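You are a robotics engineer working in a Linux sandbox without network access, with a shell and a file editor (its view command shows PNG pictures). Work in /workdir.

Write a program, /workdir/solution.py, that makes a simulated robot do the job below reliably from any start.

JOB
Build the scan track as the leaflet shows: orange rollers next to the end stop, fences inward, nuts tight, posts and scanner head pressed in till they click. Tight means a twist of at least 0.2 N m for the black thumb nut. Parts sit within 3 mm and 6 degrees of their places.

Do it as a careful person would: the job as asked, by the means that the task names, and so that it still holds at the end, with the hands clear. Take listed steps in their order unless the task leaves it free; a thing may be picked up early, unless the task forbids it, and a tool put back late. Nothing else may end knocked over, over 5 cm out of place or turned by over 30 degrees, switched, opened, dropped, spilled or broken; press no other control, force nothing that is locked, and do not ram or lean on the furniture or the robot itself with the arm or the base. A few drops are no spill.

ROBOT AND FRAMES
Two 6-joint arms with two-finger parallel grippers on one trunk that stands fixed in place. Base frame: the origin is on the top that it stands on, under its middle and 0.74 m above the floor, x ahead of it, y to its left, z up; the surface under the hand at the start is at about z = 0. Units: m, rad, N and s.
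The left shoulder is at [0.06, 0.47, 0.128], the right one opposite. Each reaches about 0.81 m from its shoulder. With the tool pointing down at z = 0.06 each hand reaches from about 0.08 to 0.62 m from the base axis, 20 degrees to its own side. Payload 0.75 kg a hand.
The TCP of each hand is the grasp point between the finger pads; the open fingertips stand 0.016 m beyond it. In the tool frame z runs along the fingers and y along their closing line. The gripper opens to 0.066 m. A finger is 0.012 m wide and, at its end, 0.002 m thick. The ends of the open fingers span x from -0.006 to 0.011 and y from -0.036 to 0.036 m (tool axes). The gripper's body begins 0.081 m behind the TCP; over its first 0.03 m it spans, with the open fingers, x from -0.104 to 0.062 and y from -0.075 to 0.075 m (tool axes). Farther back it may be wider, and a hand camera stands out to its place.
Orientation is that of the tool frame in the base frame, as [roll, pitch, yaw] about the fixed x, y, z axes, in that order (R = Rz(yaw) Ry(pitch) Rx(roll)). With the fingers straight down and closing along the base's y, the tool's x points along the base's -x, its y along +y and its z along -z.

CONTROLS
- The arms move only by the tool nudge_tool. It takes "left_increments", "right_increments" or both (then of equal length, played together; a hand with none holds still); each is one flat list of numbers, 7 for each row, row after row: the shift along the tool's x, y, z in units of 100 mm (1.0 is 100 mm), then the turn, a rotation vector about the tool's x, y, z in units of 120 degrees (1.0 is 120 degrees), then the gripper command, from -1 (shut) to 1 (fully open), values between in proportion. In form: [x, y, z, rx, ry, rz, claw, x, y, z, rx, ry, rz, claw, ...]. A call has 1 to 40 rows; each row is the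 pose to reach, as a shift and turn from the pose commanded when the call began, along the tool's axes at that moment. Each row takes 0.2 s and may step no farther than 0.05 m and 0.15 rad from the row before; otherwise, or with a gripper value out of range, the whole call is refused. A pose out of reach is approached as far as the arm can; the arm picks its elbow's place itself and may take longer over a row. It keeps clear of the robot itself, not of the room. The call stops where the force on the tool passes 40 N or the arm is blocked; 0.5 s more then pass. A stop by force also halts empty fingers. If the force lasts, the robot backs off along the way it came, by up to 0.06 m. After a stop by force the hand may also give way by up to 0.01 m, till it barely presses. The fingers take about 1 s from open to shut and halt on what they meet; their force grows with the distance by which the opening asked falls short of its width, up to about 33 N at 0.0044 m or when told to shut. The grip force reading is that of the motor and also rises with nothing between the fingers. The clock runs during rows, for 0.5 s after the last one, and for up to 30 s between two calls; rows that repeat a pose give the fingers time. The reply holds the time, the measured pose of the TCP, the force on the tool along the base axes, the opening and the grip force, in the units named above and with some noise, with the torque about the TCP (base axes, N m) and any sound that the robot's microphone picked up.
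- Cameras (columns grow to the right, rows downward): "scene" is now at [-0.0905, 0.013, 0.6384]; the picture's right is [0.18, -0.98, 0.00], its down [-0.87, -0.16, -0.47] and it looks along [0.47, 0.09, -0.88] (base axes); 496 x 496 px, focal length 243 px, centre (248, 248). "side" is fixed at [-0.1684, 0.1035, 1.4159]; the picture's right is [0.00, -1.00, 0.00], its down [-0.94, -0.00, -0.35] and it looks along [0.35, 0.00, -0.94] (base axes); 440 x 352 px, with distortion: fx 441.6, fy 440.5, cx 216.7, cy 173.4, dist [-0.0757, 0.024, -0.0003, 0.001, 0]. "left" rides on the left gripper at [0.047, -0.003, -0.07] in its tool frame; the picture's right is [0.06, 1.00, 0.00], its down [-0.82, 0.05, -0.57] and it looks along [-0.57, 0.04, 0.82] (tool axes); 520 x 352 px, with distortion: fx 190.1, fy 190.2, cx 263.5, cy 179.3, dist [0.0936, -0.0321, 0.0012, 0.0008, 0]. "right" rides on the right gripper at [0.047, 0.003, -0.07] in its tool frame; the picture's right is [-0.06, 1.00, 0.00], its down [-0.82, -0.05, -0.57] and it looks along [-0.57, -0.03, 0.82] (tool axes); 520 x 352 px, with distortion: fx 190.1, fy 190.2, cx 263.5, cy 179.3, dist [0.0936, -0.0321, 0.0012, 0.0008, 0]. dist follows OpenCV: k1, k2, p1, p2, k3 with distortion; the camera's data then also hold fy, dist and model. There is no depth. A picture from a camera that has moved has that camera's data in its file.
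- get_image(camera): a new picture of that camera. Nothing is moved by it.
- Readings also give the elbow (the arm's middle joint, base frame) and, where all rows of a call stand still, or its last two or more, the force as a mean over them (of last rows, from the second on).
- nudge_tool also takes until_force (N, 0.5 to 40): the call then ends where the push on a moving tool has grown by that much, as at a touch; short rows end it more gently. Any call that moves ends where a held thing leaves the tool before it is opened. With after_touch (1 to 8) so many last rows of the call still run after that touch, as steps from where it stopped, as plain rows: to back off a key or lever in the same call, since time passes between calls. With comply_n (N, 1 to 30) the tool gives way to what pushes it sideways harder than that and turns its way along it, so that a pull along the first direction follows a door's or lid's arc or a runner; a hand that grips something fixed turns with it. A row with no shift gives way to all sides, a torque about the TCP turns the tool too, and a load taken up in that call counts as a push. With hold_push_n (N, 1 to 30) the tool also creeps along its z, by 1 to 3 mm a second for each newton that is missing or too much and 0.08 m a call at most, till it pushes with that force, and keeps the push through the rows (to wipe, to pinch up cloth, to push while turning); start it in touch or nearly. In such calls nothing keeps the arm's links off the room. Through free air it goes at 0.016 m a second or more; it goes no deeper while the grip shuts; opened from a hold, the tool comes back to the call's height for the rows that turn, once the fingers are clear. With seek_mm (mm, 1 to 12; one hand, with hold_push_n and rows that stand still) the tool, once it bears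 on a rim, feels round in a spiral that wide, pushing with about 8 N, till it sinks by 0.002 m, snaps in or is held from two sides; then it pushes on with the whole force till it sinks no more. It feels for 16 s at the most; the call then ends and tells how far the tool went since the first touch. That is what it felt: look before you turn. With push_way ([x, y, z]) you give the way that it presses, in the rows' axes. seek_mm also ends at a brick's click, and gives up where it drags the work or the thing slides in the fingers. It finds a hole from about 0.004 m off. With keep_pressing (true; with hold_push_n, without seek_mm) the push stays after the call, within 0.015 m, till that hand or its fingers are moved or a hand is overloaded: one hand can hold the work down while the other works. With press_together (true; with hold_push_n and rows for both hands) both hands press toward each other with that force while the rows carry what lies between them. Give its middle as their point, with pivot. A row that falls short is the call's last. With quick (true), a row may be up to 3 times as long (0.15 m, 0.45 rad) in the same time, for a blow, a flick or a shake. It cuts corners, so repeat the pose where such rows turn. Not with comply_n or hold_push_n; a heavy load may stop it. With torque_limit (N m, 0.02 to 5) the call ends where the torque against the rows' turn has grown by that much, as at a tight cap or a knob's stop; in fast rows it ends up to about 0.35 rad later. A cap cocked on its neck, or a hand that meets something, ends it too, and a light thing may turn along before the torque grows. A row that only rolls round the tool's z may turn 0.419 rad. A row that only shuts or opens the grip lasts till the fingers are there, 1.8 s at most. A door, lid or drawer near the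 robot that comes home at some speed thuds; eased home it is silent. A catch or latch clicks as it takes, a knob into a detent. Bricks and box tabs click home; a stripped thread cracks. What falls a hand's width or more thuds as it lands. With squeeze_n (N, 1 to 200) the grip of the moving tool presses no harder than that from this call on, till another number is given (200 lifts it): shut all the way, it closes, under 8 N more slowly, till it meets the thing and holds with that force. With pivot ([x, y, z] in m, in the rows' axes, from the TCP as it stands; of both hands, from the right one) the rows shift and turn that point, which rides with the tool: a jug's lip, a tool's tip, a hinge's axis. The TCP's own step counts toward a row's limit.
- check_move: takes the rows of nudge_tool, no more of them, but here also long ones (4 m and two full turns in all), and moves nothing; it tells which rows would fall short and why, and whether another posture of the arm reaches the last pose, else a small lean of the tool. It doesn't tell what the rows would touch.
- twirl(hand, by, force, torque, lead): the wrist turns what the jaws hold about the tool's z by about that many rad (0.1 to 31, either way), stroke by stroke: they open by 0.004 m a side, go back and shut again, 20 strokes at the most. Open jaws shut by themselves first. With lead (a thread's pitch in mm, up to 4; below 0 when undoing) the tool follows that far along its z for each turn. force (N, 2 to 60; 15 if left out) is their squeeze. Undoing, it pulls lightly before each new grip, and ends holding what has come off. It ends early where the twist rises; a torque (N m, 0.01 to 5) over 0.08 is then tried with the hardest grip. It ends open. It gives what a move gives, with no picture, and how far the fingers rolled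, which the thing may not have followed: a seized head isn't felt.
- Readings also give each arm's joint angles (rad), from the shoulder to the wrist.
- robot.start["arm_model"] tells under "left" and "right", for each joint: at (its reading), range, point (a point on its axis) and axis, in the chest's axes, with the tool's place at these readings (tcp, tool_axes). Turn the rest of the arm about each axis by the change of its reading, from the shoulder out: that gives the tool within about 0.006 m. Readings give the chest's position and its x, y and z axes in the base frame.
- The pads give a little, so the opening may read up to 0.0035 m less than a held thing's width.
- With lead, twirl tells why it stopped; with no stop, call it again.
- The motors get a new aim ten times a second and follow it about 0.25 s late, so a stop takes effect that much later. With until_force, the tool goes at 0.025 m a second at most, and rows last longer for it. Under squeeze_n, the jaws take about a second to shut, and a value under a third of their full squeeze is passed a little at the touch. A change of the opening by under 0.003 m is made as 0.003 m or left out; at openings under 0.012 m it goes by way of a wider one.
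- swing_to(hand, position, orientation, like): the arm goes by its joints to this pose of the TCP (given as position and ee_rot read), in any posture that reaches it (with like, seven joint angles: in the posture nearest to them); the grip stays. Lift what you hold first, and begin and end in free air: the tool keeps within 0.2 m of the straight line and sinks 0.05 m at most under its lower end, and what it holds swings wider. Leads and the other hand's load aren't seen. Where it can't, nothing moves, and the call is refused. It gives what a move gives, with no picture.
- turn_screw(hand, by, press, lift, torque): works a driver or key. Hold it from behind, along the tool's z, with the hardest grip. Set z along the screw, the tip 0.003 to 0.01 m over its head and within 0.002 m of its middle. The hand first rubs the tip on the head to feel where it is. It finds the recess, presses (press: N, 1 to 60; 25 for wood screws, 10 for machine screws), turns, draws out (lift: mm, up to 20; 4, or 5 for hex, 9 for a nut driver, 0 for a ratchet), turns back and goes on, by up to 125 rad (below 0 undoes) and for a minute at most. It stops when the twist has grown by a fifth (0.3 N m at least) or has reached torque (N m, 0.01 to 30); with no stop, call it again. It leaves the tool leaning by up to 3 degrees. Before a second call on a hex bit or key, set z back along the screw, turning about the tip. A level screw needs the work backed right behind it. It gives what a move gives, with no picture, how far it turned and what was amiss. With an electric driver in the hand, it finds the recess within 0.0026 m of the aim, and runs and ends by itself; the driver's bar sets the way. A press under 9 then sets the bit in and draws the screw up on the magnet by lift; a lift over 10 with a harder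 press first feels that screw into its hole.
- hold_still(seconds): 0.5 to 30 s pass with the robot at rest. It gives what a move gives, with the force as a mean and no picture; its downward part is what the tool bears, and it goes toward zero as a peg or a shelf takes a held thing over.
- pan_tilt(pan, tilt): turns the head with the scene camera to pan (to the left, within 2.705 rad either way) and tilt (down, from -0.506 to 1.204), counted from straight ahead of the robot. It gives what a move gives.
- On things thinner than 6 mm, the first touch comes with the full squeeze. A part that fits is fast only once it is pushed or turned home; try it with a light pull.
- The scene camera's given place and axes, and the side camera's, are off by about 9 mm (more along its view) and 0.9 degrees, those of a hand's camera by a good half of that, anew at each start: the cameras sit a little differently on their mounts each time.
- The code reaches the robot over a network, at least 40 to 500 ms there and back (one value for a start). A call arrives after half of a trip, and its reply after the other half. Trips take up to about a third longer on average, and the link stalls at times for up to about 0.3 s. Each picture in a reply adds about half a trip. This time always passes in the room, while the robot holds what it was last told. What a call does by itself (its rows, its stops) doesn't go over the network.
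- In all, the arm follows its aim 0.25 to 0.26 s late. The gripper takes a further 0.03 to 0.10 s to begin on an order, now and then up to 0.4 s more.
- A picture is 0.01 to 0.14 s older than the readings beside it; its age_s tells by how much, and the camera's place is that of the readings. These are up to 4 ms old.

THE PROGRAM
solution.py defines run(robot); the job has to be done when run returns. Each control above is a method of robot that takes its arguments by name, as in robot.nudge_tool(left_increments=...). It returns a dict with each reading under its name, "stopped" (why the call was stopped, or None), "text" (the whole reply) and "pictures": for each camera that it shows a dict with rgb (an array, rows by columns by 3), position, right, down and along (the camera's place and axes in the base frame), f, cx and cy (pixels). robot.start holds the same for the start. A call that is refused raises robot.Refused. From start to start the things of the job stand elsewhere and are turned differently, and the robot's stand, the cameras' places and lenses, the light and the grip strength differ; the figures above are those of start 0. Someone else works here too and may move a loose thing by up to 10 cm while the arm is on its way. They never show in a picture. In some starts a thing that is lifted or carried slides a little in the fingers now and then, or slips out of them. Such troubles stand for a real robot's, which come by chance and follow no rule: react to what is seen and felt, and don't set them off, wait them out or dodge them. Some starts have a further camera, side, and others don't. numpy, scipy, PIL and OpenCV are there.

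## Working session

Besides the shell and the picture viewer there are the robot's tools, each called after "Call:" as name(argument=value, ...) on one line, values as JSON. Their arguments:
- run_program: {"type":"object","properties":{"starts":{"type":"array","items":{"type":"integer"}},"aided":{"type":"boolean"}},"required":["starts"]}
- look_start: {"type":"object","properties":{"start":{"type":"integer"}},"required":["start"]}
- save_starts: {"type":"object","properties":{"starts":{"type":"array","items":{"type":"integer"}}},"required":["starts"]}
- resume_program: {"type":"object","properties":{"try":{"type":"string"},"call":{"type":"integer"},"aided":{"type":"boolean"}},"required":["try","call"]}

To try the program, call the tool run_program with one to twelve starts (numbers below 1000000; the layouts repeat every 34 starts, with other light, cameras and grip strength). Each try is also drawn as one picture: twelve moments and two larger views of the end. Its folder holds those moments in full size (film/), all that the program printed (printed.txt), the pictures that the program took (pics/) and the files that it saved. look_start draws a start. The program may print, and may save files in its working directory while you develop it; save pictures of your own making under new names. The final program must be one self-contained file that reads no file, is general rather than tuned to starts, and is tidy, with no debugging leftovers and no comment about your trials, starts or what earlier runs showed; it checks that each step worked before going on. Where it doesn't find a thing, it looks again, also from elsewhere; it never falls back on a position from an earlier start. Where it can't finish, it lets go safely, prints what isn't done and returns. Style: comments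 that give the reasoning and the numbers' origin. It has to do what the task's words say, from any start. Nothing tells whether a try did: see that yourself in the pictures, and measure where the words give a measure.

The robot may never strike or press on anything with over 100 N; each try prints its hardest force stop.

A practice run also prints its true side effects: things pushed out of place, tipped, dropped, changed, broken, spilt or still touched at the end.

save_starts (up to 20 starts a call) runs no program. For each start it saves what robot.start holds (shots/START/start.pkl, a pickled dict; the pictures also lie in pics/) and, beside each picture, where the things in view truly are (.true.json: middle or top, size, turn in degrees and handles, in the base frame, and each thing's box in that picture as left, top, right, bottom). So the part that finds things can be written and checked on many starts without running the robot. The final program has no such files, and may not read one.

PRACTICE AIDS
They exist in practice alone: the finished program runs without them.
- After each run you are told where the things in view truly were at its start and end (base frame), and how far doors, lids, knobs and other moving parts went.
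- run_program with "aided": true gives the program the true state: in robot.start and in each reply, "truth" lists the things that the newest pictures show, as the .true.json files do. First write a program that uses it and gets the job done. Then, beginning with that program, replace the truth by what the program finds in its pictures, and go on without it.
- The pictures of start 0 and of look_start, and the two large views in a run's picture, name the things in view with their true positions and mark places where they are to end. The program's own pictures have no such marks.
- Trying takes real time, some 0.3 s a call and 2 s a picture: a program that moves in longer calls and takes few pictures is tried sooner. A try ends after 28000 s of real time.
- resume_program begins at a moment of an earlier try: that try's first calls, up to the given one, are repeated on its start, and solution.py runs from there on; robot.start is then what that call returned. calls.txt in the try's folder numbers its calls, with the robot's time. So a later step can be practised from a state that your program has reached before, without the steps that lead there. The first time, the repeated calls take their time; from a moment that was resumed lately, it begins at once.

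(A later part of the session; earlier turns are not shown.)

```bash
cd /workdir && cat runs/016_start8/dev.log | tail -50 && wc -l src/*.py
```

```text
#1 [(-22.0, [0.318, 0.083, 0.058])]
#3 roll 0.04 q -2.210 twist 0.29 gap 23.0 [(-22.0, [0.318, 0.083, 0.058])]
#5 roll 0.04 q -2.238 twist 0.34 gap 23.0 [(-23.0, [0.318, 0.083, 0.058])]
#7 roll 0.04 q -2.276 twist 0.37 gap 23.0 [(-25.0, [0.318, 0.083, 0.058])]
#9 roll 0.04 q -2.311 twist 0.47 gap 23.0 [(-27.0, [0.318, 0.083, 0.058])]
#11 roll 0.04 q -2.340 twist 0.43 gap 23.0 [(-28.0, [0.318, 0.083, 0.058])]
#13 roll 0.04 q -2.375 twist 0.48 gap 23.0 [(-29.0, [0.318, 0.083, 0.058])]
#15 roll 0.04 q -2.403 twist 0.51 gap 23.0 [(-30.0, [0.318, 0.083, 0.058])]
#17 roll 0.04 q -2.447 twist 0.51 gap 23.0 [(-32.0, [0.318, 0.083, 0.058])]
#19 roll 0.04 q -2.478 twist 0.58 gap 23.4 [(-34.0, [0.318, 0.083, 0.058])]
#21 roll 0.04 q -2.510 twist 0.55 gap 23.4 [(-35.0, [0.318, 0.083, 0.058])]
#23 roll 0.04 q -2.552 twist 0.54 gap 23.4 [(-36.0, [0.318, 0.083, 0.058])]
#25 roll 0.04 q -2.583 twist 0.54 gap 23.7 [(-36.0, [0.318, 0.083, 0.058])]
#27 roll 0.04 q -2.627 twist 0.48 gap 24.0 [(-36.0, [0.318, 0.083, 0.058])]
#29 roll 0.04 q -2.658 twist 0.55 gap 24.0 [(-37.0, [0.318, 0.083, 0.058])]
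#31 roll 0.04 q -2.690 twist 0.48 gap 24.0 [(-37.0, [0.318, 0.083, 0.058])]
#33 roll 0.04 q -2.728 twist 0.48 gap 24.3 [(-37.0, [0.318, 0.083, 0.058])]
#35 roll -0.03 q -2.728 twist -0.12 gap 24.3 [(-37.0, [0.318, 0.083, 0.058])]
#37 roll -0.03 q -2.698 twist -0.11 gap 24.0 [(-37.0, [0.318, 0.083, 0.058])]
#39 roll -0.03 q -2.667 twist -0.09 gap 23.7 [(-37.0, [0.318, 0.083, 0.058])]
#41 roll -0.03 q -2.634 twist -0.06 gap 23.7 [(-37.0, [0.318, 0.083, 0.058])]
#43 roll -0.03 q -2.611 twist -0.12 gap 23.4 [(-37.0, [0.318, 0.083, 0.058])]
#45 roll -0.03 q -2.585 twist -0.18 gap 23.0 [(-37.0, [0.318, 0.083, 0.058])]
#47 roll -0.03 q -2.550 twist -0.18 gap 23.0 [(-37.0, [0.318, 0.083, 0.058])]
#49 roll -0.03 q -2.522 twist -0.19 gap 23.0 [(-37.0, [0.318, 0.083, 0.058])]
#51 roll -0.03 q -2.492 twist -0.25 gap 23.0 [(-37.0, [0.318, 0.083, 0.058])]
#53 roll -0.03 q -2.461 twist -0.28 gap 23.0 [(-37.0, [0.318, 0.083, 0.058])]
#55 roll -0.03 q -2.433 twist -0.37 gap 23.0 [(-37.0, [0.318, 0.083, 0.058])]
#57 roll -0.03 q -2.403 twist -0.41 gap 23.0 [(-36.0, [0.318, 0.083, 0.058])]
#57 END real 806 s
   98 src/00_geometry.py
  223 src/10_arm.py
  345 src/20_vision.py
  270 src/30_kit.py
  209 src/40_bench.py
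  146 src/45_plan.py
  159 src/50_survey.py
  330 src/60_job.py
  130 src/90_dev.py
 1910 total
```

```bash
cd /workdir && cat src/00_geometry.py src/10_arm.py
```

```text
"""Builds the scan track in the leaflet's order.

The arms' readings are some degrees off, while the parts have about a millimetre of play. So both
arms are first calibrated on pictures of the track frame. Each part is then found by its colour,
measured by fitting its edges in a close picture, measured again in the fingers, lowered into its
seat in small felt steps, and checked in one more picture.

Lengths are in mm and angles in rad; a pose is a 4x4 matrix, or a stack of them.
"""
import itertools
import re

import cv2
import numpy as np
from scipy.optimize import least_squares
from scipy.spatial import ConvexHull
from scipy.spatial.transform import Rotation

X, Y, Z = 0, 1, 2
DEG = np.pi / 180
UP = np.array([0.0, 0.0, 1.0])


class Trouble(Exception):
    """A step that did not work out."""


# ---------------------------------------------------------------------------------- geometry

def turn(axis, angle):
    angle = np.asarray(angle, float)
    pose = np.tile(np.eye(4), angle.shape + (1, 1))
    i, j = (axis + 1) % 3, (axis + 2) % 3
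    pose[..., i, i] = pose[..., j, j] = np.cos(angle)
    pose[..., j, i] = np.sin(angle)
    pose[..., i, j] = -np.sin(angle)
    return pose


def shift(x=0.0, y=0.0, z=0.0):
    x, y, z = np.broadcast_arrays(x, y, z)
    pose = np.tile(np.eye(4), x.shape + (1, 1))
    pose[..., :3, 3] = np.stack([x, y, z], -1)
    return pose


def invert(pose):
    return np.linalg.inv(pose)


def apply(pose, points):
    return points @ np.swapaxes(pose[..., :3, :3], -1, -2) + pose[..., None, :3, 3]


def from_step(step):
    """The pose of a step: a shift and a rotation vector, six numbers."""
    step = np.asarray(step, float)
    pose = shift(step[..., 0], step[..., 1], step[..., 2])
    pose[..., :3, :3] = Rotation.from_rotvec(step[..., 3:]).as_matrix()
    return pose


def step_between(start, end):
    """The step from one pose to another, along the axes of the first."""
    pose = invert(start) @ end
    return np.concatenate([pose[..., :3, 3], Rotation.from_matrix(pose[..., :3, :3]).as_rotvec()], -1)


def norm(vectors):
    return np.linalg.norm(vectors, axis=-1)


def apart(first, second):
    return norm(first[..., :3, 3] - second[..., :3, 3])


def raised(pose, height):
    return shift(z=height) @ pose


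def doubt(pose, side, height, yaw, tilt):
    """Covariance of a step from the pose, given deviations about the room's axes (mm, degrees)."""
    axes = np.kron(np.eye(2), pose[:3, :3].T)
    return axes @ np.diag(np.square([side, side, height, tilt * DEG, tilt * DEG, yaw * DEG])) @ axes.T


def lattice(*axes):
    return np.array(list(itertools.product(*axes)), float)


def spread(low, high, pitch):
    """Evenly spaced values from low to high, no more than about a pitch apart."""
    count = int(round((high - low) / pitch)) + 1
    return np.linspace(low, high, count) if count > 1 else np.array([(low + high) / 2])


# The tool with its fingers down, closing along y; the hand's camera is on the tool's +x side.
DOWN = turn(Y, np.pi)


# -------------------------------------------------------------------------------------- arms

# The chain of the arm model in the start readings: each joint's offset from the last, and its axis.
CHAIN = (((0, 0, 0), Z), ((0, 0, 0), Y), ((59.55, 0, 300), Y), ((0, 0, 300), Z), ((0, 0, 0), Y), ((0, 0, 0), Z))
WRIST_TO_TCP = 199.7
UPPER_ARM, FOREARM = np.hypot(59.55, 300), 300.0
STRAIGHT_ELBOW = np.arctan2(59.55, 300)
# Inside the joints' ranges, and off the two singular postures (straight elbow, straight wrist).
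LOWEST_JOINTS = np.array([-2.2, -1.2, STRAIGHT_ELBOW + 0.24, -1.7, 0.3, -2.9])
HIGHEST_JOINTS = np.array([2.2, 1.17, 2.75, 1.7, 2.14, 2.9])
OPEN = 66.0
STIFFNESS = np.array([43, 265, 227, 10, 90, 10])       # N m/rad: each joint's torque against its lag, as measured
# How far an arm differs from its model, as deviations: joint zeros, the foot's shift and tilt,
# and the camera's seat. They follow from the errors that the robot's description states.
ARM_DOUBT = np.array([3 * DEG] * 6 + [5.0] * 3 + [0.5 * DEG] * 2 + [5.0] * 3 + [0.4 * DEG] * 3)


def link_poses(foot, joints):
    """The pose after each joint, and last that of the tool."""
    poses = [foot]
    for index, (offset, axis) in enumerate(CHAIN):
        poses.append(poses[-1] @ shift(*offset) @ turn(axis, joints[..., index]))
    return poses[1:] + [poses[-1] @ shift(z=WRIST_TO_TCP)]


def solve_joints(foot, tool):
    """The joints for a tool pose, elbow up. Out of reach, the elbow comes out straight."""
    axes = np.tensordot(invert(foot)[:3], tool, (1, -2))       # the tool's axes and place, seen from the foot
    wrist = axes[..., 3] - WRIST_TO_TCP * axes[..., 2]
    waist, out, up = np.arctan2(wrist[1], wrist[0]), np.hypot(wrist[0], wrist[1]), wrist[2]
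    bend = np.arccos(np.clip((out ** 2 + up ** 2 - UPPER_ARM ** 2 - FOREARM ** 2) / (2 * UPPER_ARM * FOREARM), -1, 1))
    lean = np.arctan2(out, up) - np.arctan2(FOREARM * np.sin(bend), UPPER_ARM + FOREARM * np.cos(bend))
    # Undo the waist's turn and the forearm's slope; what is left is the wrist's.
    cos, sin = np.cos(waist)[..., None], np.sin(waist)[..., None]
    ahead, y = cos * axes[0] + sin * axes[1], cos * axes[1] - sin * axes[0]
    cos, sin = np.cos(lean + bend)[..., None], np.sin(lean + bend)[..., None]
    x, z = cos * ahead - sin * axes[2], sin * ahead + cos * axes[2]
    return np.stack([waist, lean - STRAIGHT_ELBOW, bend + STRAIGHT_ELBOW, np.arctan2(y[..., 2], x[..., 2]),
                     np.arccos(np.clip(z[..., 2], -1, 1)), np.arctan2(z[..., 1], -z[..., 0])], -1)


def camera_pose(data):
    left, _, right = np.linalg.svd(np.array([data["right"], data["down"], data["along"]]).T)
    pose = shift(*(1000 * np.array(data["position"])))
    pose[:3, :3] = left @ right
    return pose


class Arm:
    """One arm. "Joints" are always as the motors read them; "tool" and "camera" are true poses."""

    def __init__(self, robot, hand):
        self.robot, self.hand = robot, hand
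        self.side = 1 if hand == "left" else -1
        chest = np.array(robot.start["chest position"])
        self.foot = shift(*(1000 * (chest + robot.start["arm_model"][hand]["point"][1])))
        self.error = np.zeros(len(ARM_DOUBT))
        self.clicks = 0                     # how many were heard while this arm moved
        self.read(robot.start)
        self.mount = invert(self.read_pose) @ camera_pose(robot.start["pictures"][hand])
        self.aim = self.joints.copy()       # the commanded joints, from which rows are counted
        self.aim_known, self.stopped = False, None
        self.opening = OPEN                 # the commanded opening
        # How far the aim must lead each joint to move it backward or forward, against friction
        # and sag. These are first guesses from the stated sag; every fine move refines them.
        self.lead = np.array([[-0.3, -1.3, -1.1, -0.3, -0.2, -0.3], [0.3, -0.2, -0.1, 0.3, 0.2, 0.3]]) * DEG
        # Waist turned outward and hand high: clear of the work, the other arm and the head's view.
        self.parking = np.array([0.3 * self.side, -0.2, 1.75, 0.0, 1.6, 0.0])

    def read(self, reply):
        self.reply = reply
        self.clicks += len(re.findall("heard:.*(snap|click)", reply.get("text", "")))
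        self.read_pose = shift(*(1000 * np.array(reply[self.hand + "_position"])))
        self.read_pose[:3, :3] = Rotation.from_euler("xyz", reply[self.hand + "_ee_rot"]).as_matrix()
        self.joints = solve_joints(self.foot, self.read_pose)
        self.gap = 1000 * reply[self.hand + "_finger_gap"]
        self.force = np.array(reply.get(self.hand + "_mean force", reply[self.hand + "_contact_force"]))
        self.twist = -np.dot(reply[self.hand + "_torque"], self.read_pose[:3, Z])       # N m against a forward roll

    def true_foot(self, error):
        return self.foot @ from_step(np.r_[error[6:11], 0])

    def links(self, joints, error=None):
        error = self.error if error is None else error
        return link_poses(self.true_foot(error), joints + error[:6])

    def tool(self, joints=None):
        return self.links(self.joints if joints is None else joints)[-1]

    @property
    def pose(self):
        return self.tool()

    def camera(self, joints=None, error=None):
        error = self.error if error is None else error
        return self.links(self.joints if joints is None else joints, error)[-1] @ self.mount @ from_step(error[11:])

    def solve(self, tool):
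        """The joints that put the tool at a pose, and whether they are allowed."""
        true = solve_joints(self.true_foot(self.error), tool)
        joints = true - self.error[:6]
        allowed = ((joints >= LOWEST_JOINTS) & (joints <= HIGHEST_JOINTS)).all(-1)
        return joints, allowed & (true[..., 2] > STRAIGHT_ELBOW + 0.1)

    def solve_leaning(self, tool):
        """The joints for the TCP's place, with the tool leant toward the shoulder as far as need be."""
        way = tool[:3, 3] - self.foot[:3, 3]
        pivot = shift(*tool[:3, 3]) @ turn(Z, np.arctan2(way[1], way[0]))
        joints, allowed = self.solve(pivot @ turn(Y, -np.arange(60) * DEG) @ invert(pivot) @ tool)
        return joints[allowed.argmax()] if allowed.any() else None

    def jacobian(self):
        poses = self.links(self.joints)
        axes = np.array([pose[:3, axis] for pose, (_, axis) in zip(poses, CHAIN)])
        levers = poses[-1][:3, 3] - np.array([pose[:3, 3] for pose in poses[:-1]])
        return np.hstack([np.cross(axes, levers), axes]).T

    def play(self, aims, rest=1, pace=1.0, **options):
        """Command the joints through these aims and rest there for some rows; False if it was stopped."""
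        rows = []
        for start, end in zip([self.aim] + list(aims), aims):
            for count in itertools.count(1):
                joints = np.linspace(start, end, count + 1)
                tools = link_poses(self.foot, joints)[-1]
                steps = step_between(tools[:-1], tools[1:])
                # A row may step 50 mm and 0.15 rad.
                if norm(steps[:, :3]).max() < 47 * pace and norm(steps[:, 3:]).max() < 0.145 * pace:
                    break
            rows.extend(joints[1:])
        rows.extend([rows[-1]] * rest)
        for first in range(0, len(rows), 40):
            joints = np.array([self.aim] + rows[first:first + 40])
            tools = link_poses(self.foot, joints)[-1]
            steps = step_between(tools[0], tools[1:]) / np.repeat([100, 120 * DEG], 3)
            increments = np.c_[steps, np.full(len(steps), 2 * self.opening / OPEN - 1)]
            if not self.nudge(increments, joints[-1], **options):
                return False
        return True

    def nudge(self, rows, aim, **options):
        self.read(self.robot.nudge_tool(**{self.hand + "_increments": rows.ravel().tolist()}, **options))
        self.aim = aim
        self.stopped = self.reply["stopped"] or ("out of reach" if "out of reach" in self.reply["text"] else None)
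        if self.stopped:
            self.aim, self.aim_known = self.joints.copy(), False     # the command now lies about where the tool is
        return not self.stopped

    def roll(self, wrist, step=0.41, **options):
        """Turn only the last joint, to this angle; False if it was stopped. Such a row may turn 0.419 rad."""
        angle = wrist - self.aim[5]
        rows = np.zeros((min(int(abs(angle) / step) + 2, 40), 7))
        rows[:, 5] = np.minimum(np.arange(1, len(rows) + 1) / (len(rows) - 1), 1) * angle / (120 * DEG)
        rows[:, 6] = 2 * self.opening / OPEN - 1
        return self.nudge(rows, np.r_[self.aim[:5], wrist], **options)

    def press(self, newtons):
        """Bear down harder by this much. Each joint winds up by its share, so that the force is upright."""
        return self.play([self.aim - newtons * self.jacobian()[Z] / 1000 / STIFFNESS], rest=2)

    def relax(self):
        self.play([self.joints + self.lead.mean(0)])

    def fix_aim(self):
        """In free air, make the commanded pose known again: only swing_to takes an absolute one."""
        if not self.aim_known:
            aim = np.clip(self.joints + self.lead.mean(0), LOWEST_JOINTS, HIGHEST_JOINTS)
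            tool = link_poses(self.foot, aim)[-1]
            like = np.insert(aim * [-self.side, 1, 1, -self.side, 1, -self.side], 2, 0)
            try:
                self.read(self.robot.swing_to(
                    hand=self.hand, position=(tool[:3, 3] / 1000).tolist(),
                    orientation=Rotation.from_matrix(tool[:3, :3]).as_euler("xyz").tolist(), like=like.tolist()))
            except self.robot.Refused:
                return
            self.aim, self.aim_known = aim, not self.reply["stopped"]

    def sweep(self, path, pace):
        """A coarse move through free air."""
        # Each corner is given twice, or the arm would cut it.
        if not self.play(np.repeat(path, 2, 0) + self.lead.mean(0), 0, pace):
            raise Trouble(f"the {self.hand} arm was stopped on its way: {self.stopped}")

    def glide(self, tool, learn=True, rest=1, **options):
        """A fine, straight move. The aim leads each joint by its friction; False if it was stopped."""
        start = self.tool()
        way = step_between(start, tool)
        count = int(max(norm(way[:3]) / 12, norm(way[3:]) / 0.05)) + 1
        path, _ = self.solve(start @ from_step(np.linspace(0, 1, count + 1)[1:, None] * way))
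        if np.abs(path[-1] - self.joints).max() > 1.0 or apart(self.tool(path[-1]), tool) > 3:
            raise Trouble(f"the {self.hand} arm cannot reach on in a straight line")
        travel = path[-1] - self.joints
        forward, each = (travel > 0).astype(int), np.arange(6)
        moving = np.abs(travel) > 0.06 * DEG      # less than this the motors do not resolve
        lead = np.where(moving, self.lead[forward, each], np.clip(self.aim - self.joints, *self.lead))
        if not self.play(list(path + lead), rest, **options):
            return False
        if learn:
            short = np.clip(np.where(moving, path[-1] - self.joints, 0), -DEG, DEG)
            self.lead[forward, each] += 0.7 * short
            self.lead[1 - forward, each] += 0.3 * short
            self.lead.sort(0)
        return True

    def settle(self, tool, point=(0, 0, 0), within=0.8, tries=4):
        """Glide to a pose until a point that rides on the tool is over its place; gives the miss."""
        point = np.array([point], float)
        for _ in range(tries):
            if not self.glide(tool):
                raise Trouble(f"the {self.hand} hand met something: {self.stopped}")
            miss = (apply(self.tool(), point) - apply(tool, point))[0]
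            if norm(miss[:2]) < within and abs(miss[2]) < 2 * within:
                break
        return miss

    def set_fingers(self, opening):
        self.opening = float(np.clip(opening, 0, OPEN))
        return self.play([self.aim])

    def grips(self, width):
        """Whether the fingers are shut on something of this width. The pads give by up to 3.5 mm."""
        return self.opening == 0 and -4.5 < self.gap - width < 4
```

```bash
cd /workdir && cat src/20_vision.py
```

```text
# ------------------------------------------------------------------------------------ vision

# Hue (degrees), its tolerance, and the least and most saturation of each colour, in the plane of
# log(red / green) and log(blue / green) with the grey table as zero. Measured on the parts.
HUES = {"blue": (152, 25, 0.25, 2.0), "orange": (-52, 14, 0.75, 3.0), "red": (-5, 20, 0.5, 3.0),
        "yellow": (-81, 12, 0.7, 4.0), "wood": (-53, 22, 0.2, 0.75), "green": (-138, 30, 0.3, 3.0)}
UNDECIDED = 0.3         # the score of what a picture does not show; a clear edge scores about 0.6, none 0.1


def ramp(values, low, high):
    return np.clip((values - low) / (high - low), 0, 1)


class Picture:
    """A picture with its camera's true pose, the table's grey in it, and a mask of what the robot hides."""

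    def __init__(self, data, pose, grey=None):
        self.rgb = np.asarray(data["rgb"])[..., :3]
        self.size = np.array(self.rgb.shape[1::-1])
        self.pose, self.grey = pose, grey
        self.focus = np.array([data["f"], data.get("fy", data["f"])])
        self.centre = np.array([data["cx"], data["cy"]])
        self.lens = np.array(data.get("dist", np.zeros(5)), float)
        self.hidden = np.zeros(self.rgb.shape[:2], bool)
        # The square root evens out the grain, so that edges on dark parts count as well.
        self.smooth = cv2.GaussianBlur(np.sqrt(255 * self.rgb.astype(np.float32)), (0, 0), 0.7)
        self.maps = {}

    def pixels(self, local):
        """Where points given in the camera's frame show (OpenCV's lens model)."""
        depth = np.maximum(local[..., 2], 1.0)
        x, y = local[..., 0] / depth, local[..., 1] / depth
        square = np.minimum(x * x + y * y, 3.0)
        k1, k2, p1, p2 = self.lens[:4]
        gain = 1 + k1 * square + k2 * square * square
        return np.stack([x * gain + 2 * p1 * x * y + p2 * (square + 2 * x * x),
                         y * gain + 2 * p2 * x * y + p1 * (square + 2 * y * y)], -1) * self.focus + self.centre

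    def project(self, pose, points):
        return self.pixels(apply(invert(self.pose) @ pose, points))

    def on_level(self, pixels, height):
        """The points at a height that show at these pixels."""
        rays = np.c_[(pixels - self.centre) / self.focus, np.ones(len(pixels))] * 100
        for _ in range(8):
            rays[:, :2] += (pixels - self.pixels(rays)) / self.focus * 90
        rays = rays @ self.pose[:3, :3].T
        return self.pose[:3, 3] + rays * ((height - self.pose[2, 3]) / np.minimum(rays[:, 2], -1e-6))[:, None]

    def index(self, pixels):
        """Rows and columns of pixels, and which of them are in view."""
        whole = np.rint(np.clip(pixels, -9, 9999)).astype(np.int32)
        seen = ((whole > 2) & (whole < self.size - 3)).all(-1)
        whole[~seen] = 0
        return whole[..., 1], whole[..., 0], seen & ~self.hidden[whole[..., 1], whole[..., 0]]

    def hide(self, pose, solids, margin):
        """Mask the convex hull of each set of points."""
        mask = np.zeros(self.hidden.shape, np.uint8)
        for points in solids:
            outline = np.clip(self.project(pose, points), -3000, 3000).astype(np.int32)
            cv2.fillConvexPoly(mask, cv2.convexHull(outline), 1)
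        self.hidden |= cv2.dilate(mask, cv2.getStructuringElement(cv2.MORPH_ELLIPSE, (2 * margin + 1,) * 2)) > 0

    def table_grey(self):
        """The table's colour: it is the commonest bright, unsaturated one in front of the robot."""
        rows, columns, seen = self.index(self.project(np.eye(4), lattice(range(50, 550, 10), range(-400, 400, 10), [0])))
        if seen.sum() < 200:
            rows, columns, seen = *np.nonzero(~self.hidden), slice(None)
        colours = self.rgb[rows[seen], columns[seen]] + 4.0
        colours = colours[np.ptp(np.log(colours), axis=1) < 0.45]
        return np.median(colours[colours.sum(1) >= np.median(colours.sum(1))], 0)

    def colour(self, name):
        """How well each pixel has a colour, from 0 to 1."""
        if name not in self.maps:
            logs = np.log((cv2.GaussianBlur(self.rgb.astype(np.float32), (0, 0), 0.5) + 4) / self.grey)
            red, blue, light = logs[..., 0] - logs[..., 1], logs[..., 2] - logs[..., 1], logs.mean(2)
            saturation = np.hypot(red, blue)
            plain = ramp(saturation, 0.3, 0.18)
            if name in HUES:
                hue, tolerance, least, most = HUES[name]
                off = np.abs((np.arctan2(blue, red) / DEG - hue + 180) % 360 - 180)
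                match = (ramp(off, 1.4 * tolerance, 0.7 * tolerance) * ramp(saturation, 0.7 * least, 1.2 * least)
                         * ramp(saturation, 1.2 * most, 0.8 * most))
            else:
                # Light varies over the table, so brightness is taken against the neighbourhood's.
                around = cv2.medianBlur(np.clip(128 + 60 * light, 0, 255).astype(np.uint8), 41)
                light = light - np.maximum((around - 128.0) / 60, -0.35)
                rough = cv2.blur(norm(np.stack(np.gradient(cv2.GaussianBlur(light, (0, 0), 0.8)), -1)), (3, 3))
                match = plain * {"black": ramp(light, -0.45, -0.8), "white": ramp(light, -0.05, 0.2),
                                 "steel": ramp(rough, 0.015, 0.05) * ramp(light, -1.2, -0.8),
                                 "table": ramp(light, -0.5, -0.35) * ramp(rough, 0.06, 0.04)}[name]
            self.maps[name] = match.astype(np.float32)
        return self.maps[name]

    def edge_map(self, reach):
        """For eight directions, how clearly an edge across that direction runs within some pixels."""
        if reach not in self.maps:
            across = cv2.Sobel(self.smooth, cv2.CV_32F, 1, 0) / 8
            down = cv2.Sobel(self.smooth, cv2.CV_32F, 0, 1) / 8
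            xx, xy, yy = (across * across).sum(2), (across * down).sum(2), (down * down).sum(2)
            strength, direction = (xx + yy) / (xx + yy + 36), 0.5 * np.arctan2(2 * xy, xx - yy)
            disc = cv2.getStructuringElement(cv2.MORPH_ELLIPSE, (2 * reach - 1,) * 2)
            self.maps[reach] = np.array([
                cv2.GaussianBlur(cv2.dilate(strength * np.cos(direction - np.float32(k * np.pi / 8)) ** 8, disc),
                                 (0, 0), 0.7 * reach) for k in range(8)])
        return self.maps[reach]

    def edges_along(self, pixels, normals, reach):
        """Offsets and clarity of the four strongest edges on a short line through each pixel."""
        offsets = np.arange(-reach - 1, reach + 1.01, 0.5)
        profile = 0
        for beside in (-1, 0, 1):
            line = (pixels + beside * normals[:, ::-1] * [-1, 1])[:, None] + offsets[:, None] * normals[:, None]
            profile += cv2.remap(self.smooth, line.astype(np.float32), None, cv2.INTER_LINEAR,
                                 borderMode=cv2.BORDER_REPLICATE) / 3
        slope = norm(profile[:, 2:] - profile[:, :-2])
        before, here, after = slope[:, :-2], slope[:, 1:-1], slope[:, 2:]
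        peaks = np.where((here > before) & (here >= after) & (here > 2), here / (here + 8), 0)
        places = offsets[2:-2] + 0.25 * (before - after) / np.minimum(before - 2 * here + after, -1e-6)
        best = np.argsort(-peaks, 1)[:, :4]
        return np.take_along_axis(places, best, 1), np.take_along_axis(peaks, best, 1)


class Shape:
    """A rigid thing: edges to look for, convex solids that hide edges, and rounded boxes to keep clear of."""

    def __init__(self):
        self.lines, self.rings, self.rods, self.solids, self.blocks = [], [], [], [], []

    def line(self, *corners):
        corners = np.array(corners, float)
        self.lines += list(zip(corners[:-1], corners[1:]))

    def ring(self, centre, radius, axis=Z):
        self.rings.append((np.array(centre, float), radius, axis))

    def solid(self, corners):
        self.solids.append(np.unique(np.round(ConvexHull(corners).equations, 5), axis=0))

    def block(self, low, high, radius=0.0):
        low, high = np.minimum(low, high), np.maximum(low, high)
        self.blocks.append(((low + high) / 2, np.maximum((high - low) / 2 - radius, 0), radius))

    def box(self, low, high, radius=0.0):
        """Rounded edges show only in the outline, as rods do."""
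        corners = lattice(*zip(np.add(low, radius), np.subtract(high, radius)))
        edges = [(a, b) for a, b in itertools.combinations(corners, 2) if (a != b).sum() == 1]
        if radius:
            self.rods += [(a, radius, norm(b - a), (b - a) / norm(b - a)) for a, b in edges]
            ways = np.delete(lattice(*[(-1, 0, 1)] * 3), 13, 0)
            corners = (corners[:, None] + radius * ways / norm(ways)[:, None]).reshape(-1, 3)
        else:
            self.lines += edges
        self.solid(corners)
        self.block(low, high, radius)

    def rod(self, start, radius, length, axis=Z, rims=(0, 1)):
        start, (along, u, v) = np.array(start, float), np.roll(np.eye(3), -axis, 0)
        self.rods.append((start, radius, length, along))
        for end in rims:
            self.ring(start + end * length * along, radius, axis)
        rim = start + radius * 0.99 * np.array([np.cos(a) * u + np.sin(a) * v for a in np.arange(16) * np.pi / 8])
        self.solid(np.r_[rim, rim + length * along])
        self.block(start - radius * (u + v), start + radius * (u + v) + length * along, min(radius, length / 2))

    def edge_points(self, eye, pitch):
        """Points on the edges and on the rods' outlines as seen from the eye, with their directions."""
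        lines, points, directions = list(self.lines), [], []
        for start, radius, length, along in self.rods:
            toward = eye - start - along * (along @ (eye - start))
            near = min(radius / max(norm(toward), 1e-6), 0.999)
            toward /= max(norm(toward), 1e-6)
            for side in (1, -1):
                foot = start + radius * (near * toward + side * np.sqrt(1 - near ** 2) * np.cross(along, toward))
                lines.append((foot, foot + length * along))
        for start, end in lines:
            count = max(1, int(norm(end - start) / pitch))
            points.append(np.linspace(start, end, count + 2)[1:-1])
            directions.append(np.tile((end - start) / norm(end - start), (count, 1)))
        for centre, radius, axis in self.rings:
            _, u, v = np.roll(np.eye(3), -axis, 0)
            angles = np.linspace(0, 2 * np.pi, max(8, int(8 * radius / pitch)), endpoint=False)[:, None]
            points.append(centre + radius * (np.cos(angles) * u + np.sin(angles) * v))
            directions.append(np.cos(angles) * v - np.sin(angles) * u)
        return np.concatenate(points), np.concatenate(directions)

    def hides(self, eye, points):
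        hidden = np.zeros(len(points), bool)
        for planes in self.solids:
            closing = (points - eye) @ planes[:, :3].T + 1e-9
            crossing = -(planes[:, :3] @ eye + planes[:, 3] + 0.2) / closing
            hidden |= np.where(closing < 0, crossing, 0).max(1) < np.minimum(np.where(closing > 0, crossing, 1).min(1), 1)
        return hidden


class Outline:
    """The edge points of a shape that a picture should show, given the other things that may hide them."""

    def __init__(self, picture, shape, pose, others=()):
        eye = (invert(pose) @ picture.pose)[:3, 3]
        points, directions = shape.edge_points(eye, max(1.2, 2.5 * norm(eye) / picture.focus[0]))
        local = apply(invert(picture.pose) @ pose, points)
        pixels = picture.pixels(local)
        tangents = picture.project(pose, points + 0.1 * directions) - pixels
        end_on = norm(tangents) * local[:, 2] < 0.03 * picture.focus[0]
        keep = np.flatnonzero(picture.index(pixels)[2] & (local[:, 2] > 20) & ~end_on)
        keep = keep[~shape.hides(eye, points[keep])]
        for other, place in others:
            keep = keep[~other.hides((invert(place) @ picture.pose)[:3, 3], apply(invert(place) @ pose, points[keep]))]
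        self.points, self.pixels = points[keep], pixels[keep]
        self.normals = tangents[keep, ::-1] * [-1, 1] / norm(tangents[keep])[:, None]
        # A long part's few end points tell as much about its place as all its long edges do. So each
        # point has a share in each of the shape's axes, by how squarely it lies across that axis.
        # Two points' worth is held back, for an axis that the picture shows nothing of.
        across = (self.slopes(picture, pose) * local[keep, 2:] / picture.focus[0]) ** 2
        self.shares = across / (across.sum(0) + 2)

    def slopes(self, picture, pose):
        """How far each point moves across its edge (px) for a millimetre along each of the shape's axes."""
        moved = picture.project(pose, self.points + 0.01 * np.eye(3)[:, None]) - picture.project(pose, self.points)
        return (moved * self.normals).sum(2).T / 0.01


class Fit:
    """A fitted pose, the information that the edges gave, and how clearly they bear out each of its axes."""

    def __init__(self, pose, support=np.zeros(3), information=np.zeros((6, 6))):
        self.pose, self.support, self.information = pose, support, information
        self.score = support.min()


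def fit_edges(picture, shape, pose, prior, covariance, others=()):
    """Pull a shape's edges onto the picture's by robust least squares, held by what was known before."""
    stiffness = np.linalg.inv(covariance)
    for reach, width in ((6, 2.5), (4, 1.4), (3, 0.9)):
        outline = Outline(picture, shape, pose, others)
        if len(outline.points) < 10:
            return Fit(pose)
        places, clarity = picture.edges_along(outline.pixels, outline.normals, reach)
        each = np.arange(len(places))
        for _ in range(4):
            pixels = picture.project(pose, outline.points)
            misses = ((pixels - outline.pixels) * outline.normals).sum(1)[:, None] - places
            weights = clarity / (1 + (misses / width) ** 2) ** 2
            miss, weight = misses[each, weights.argmax(1)], weights.max(1)
            slopes = outline.slopes(picture, pose)
            slopes = np.c_[slopes, np.cross(outline.points, slopes)]
            # Neighbouring points share their errors, so each counts as good to only 1 px.
            information = slopes.T @ (slopes * weight[:, None])
            pull = slopes.T @ (weight * miss) + stiffness @ step_between(prior, pose)
            pose = pose @ from_step(-np.linalg.solve(information + stiffness, pull))
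    return Fit(pose, UNDECIDED + (weight - UNDECIDED) @ outline.shares, information)


def scatter(covariance, count):
    return np.random.default_rng(count).multivariate_normal(np.zeros(6), covariance, count, method="eigh")


def colour_score(picture, kind, poses):
    """How well poses put a thing's coloured points on their colours, and its surroundings off them."""
    total = 0
    for colour, weight, points in kind.patches:
        rows, columns, seen = picture.index(picture.project(poses, points))
        total += weight * np.where(seen, picture.colour(colour)[rows, columns], UNDECIDED).mean(-1)
    return total


def measure(picture, kind, prior, covariance, others=(), slide=0):
    """The best pose near a prior one: a random search that narrows down, then edge fits of its winners.

    If its long edges fit but its ends do not, it is also tried up to slide mm along them.
    """
    outline = Outline(picture, kind.shape, prior, others)
    if len(outline.points) < 10:
        return Fit(prior)
    some = np.searchsorted(np.cumsum(outline.shares.sum(1)), outline.shares.sum() * np.arange(0.5, 200) / 200)
    points = outline.points[some]
    directions = np.rint(np.arctan2(*outline.normals[some].T[::-1]) * 8 / np.pi).astype(int) % 8
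    blur = norm(picture.project(prior @ from_step(scatter(covariance, 40)), points) - outline.pixels[some]).mean()
    steps = scatter(covariance, int(np.clip(300 * blur, 400, 8000)))
    for reach, narrowing in ((4, 0.25), (4, 0.15), (2, 0.08), (1, 0))[(0 if blur > 6 else 2):]:
        poses = prior @ from_step(steps)
        rows, columns, seen = picture.index(picture.project(poses, points))
        score = np.where(seen, picture.edge_map(reach)[directions, rows, columns], 0.2).mean(1)
        score += 0.3 * colour_score(picture, kind, poses)
        score -= 0.003 * (steps @ np.linalg.inv(covariance) * steps).sum(1)
        winners = steps[np.argsort(-score)[:30]]
        steps = np.repeat(winners, 25, 0) + narrowing * scatter(covariance, 750)
    starts = [prior] + list(prior @ from_step(winners[[0, 1, 10]]))

    def merit(fit):
        return fit.support.mean() + 0.3 * colour_score(picture, kind, fit.pose)

    best = max((fit_edges(picture, kind.shape, pose, prior, covariance, others) for pose in starts), key=merit)
    if slide and best.support.max() > max(0.25, 1.4 * best.score):
        slid = best.pose @ from_step(np.outer(np.arange(-slide, slide + 1, 5), np.eye(6)[best.support[:Z].argmin()]))
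        other = max((fit_edges(picture, kind.shape, pose, pose, covariance, others) for pose in slid), key=merit)
        best = other if merit(other) > merit(best) + 0.08 else best
    return best


def detect(picture, kind, count, allowed, others=()):
    """Up to count things of a kind that rest on the table where allowed(points) holds, best first."""
    colour, _, anchors = kind.patches[0]
    pixels = np.argwhere((picture.colour(colour) > 0.5) & ~picture.hidden)[:, ::-1].astype(float)
    random, guesses = np.random.default_rng(0), []
    for rest in kind.rests:
        # Each guess puts some point of that colour on some pixel of that colour.
        chosen = apply(rest, anchors)
        seeds = picture.on_level(pixels, chosen[:, 2].mean())
        seeds = seeds[allowed(seeds)]
        if len(seeds):
            draws = int(np.clip(40 * len(seeds), 2000, 30000))
            seeds, chosen = seeds[random.integers(len(seeds), size=draws)], chosen[random.integers(len(chosen), size=draws)]
            guesses.append(shift(seeds[:, 0], seeds[:, 1]) @ turn(Z, random.uniform(-1, 1, draws) * kind.most_turned)
                           @ shift(-chosen[:, 0], -chosen[:, 1]) @ rest)
    if not guesses:
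        return []
    guesses = np.concatenate(guesses)
    scores = np.concatenate([colour_score(picture, kind, some) for some in np.array_split(guesses, 10)])
    found = []
    for _ in range(count + 4):
        if scores.max() < 0.2:
            break
        pose = guesses[scores.argmax()]
        for side, yaw in ((8, 6), (4, 3), (2, 1)):
            near = pose @ from_step(scatter(doubt(pose, side, 0, yaw, 0), 400))
            pose = near[colour_score(picture, kind, near).argmax()]
        scores[kind.overlap(guesses[scores.argmax()], guesses) | kind.overlap(pose, guesses)] = 0
        # Colour alone does not tell a thing's two ends apart.
        ends = [pose, shift(*pose[:3, 3]) @ turn(Z, np.pi) @ shift(*-pose[:3, 3]) @ pose][:1 + kind.has_ends]
        fit = max((measure(picture, kind, end, doubt(end, 5, 2, 2, 0.7), others, kind.slide) for end in ends),
                  key=lambda each: each.support.mean())
        fit.score = fit.support.mean() * max(colour_score(picture, kind, fit.pose), 0)
        if fit.score > kind.least_found and allowed(fit.pose[None, :3, 3])[0]:
            found.append(fit)
    kept = []
    for fit in sorted(found, key=lambda f: -f.score):
        if not any(kind.overlap(fit.pose, other.pose) for other in kept):
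            kept.append(fit)
    return kept[:count]
```

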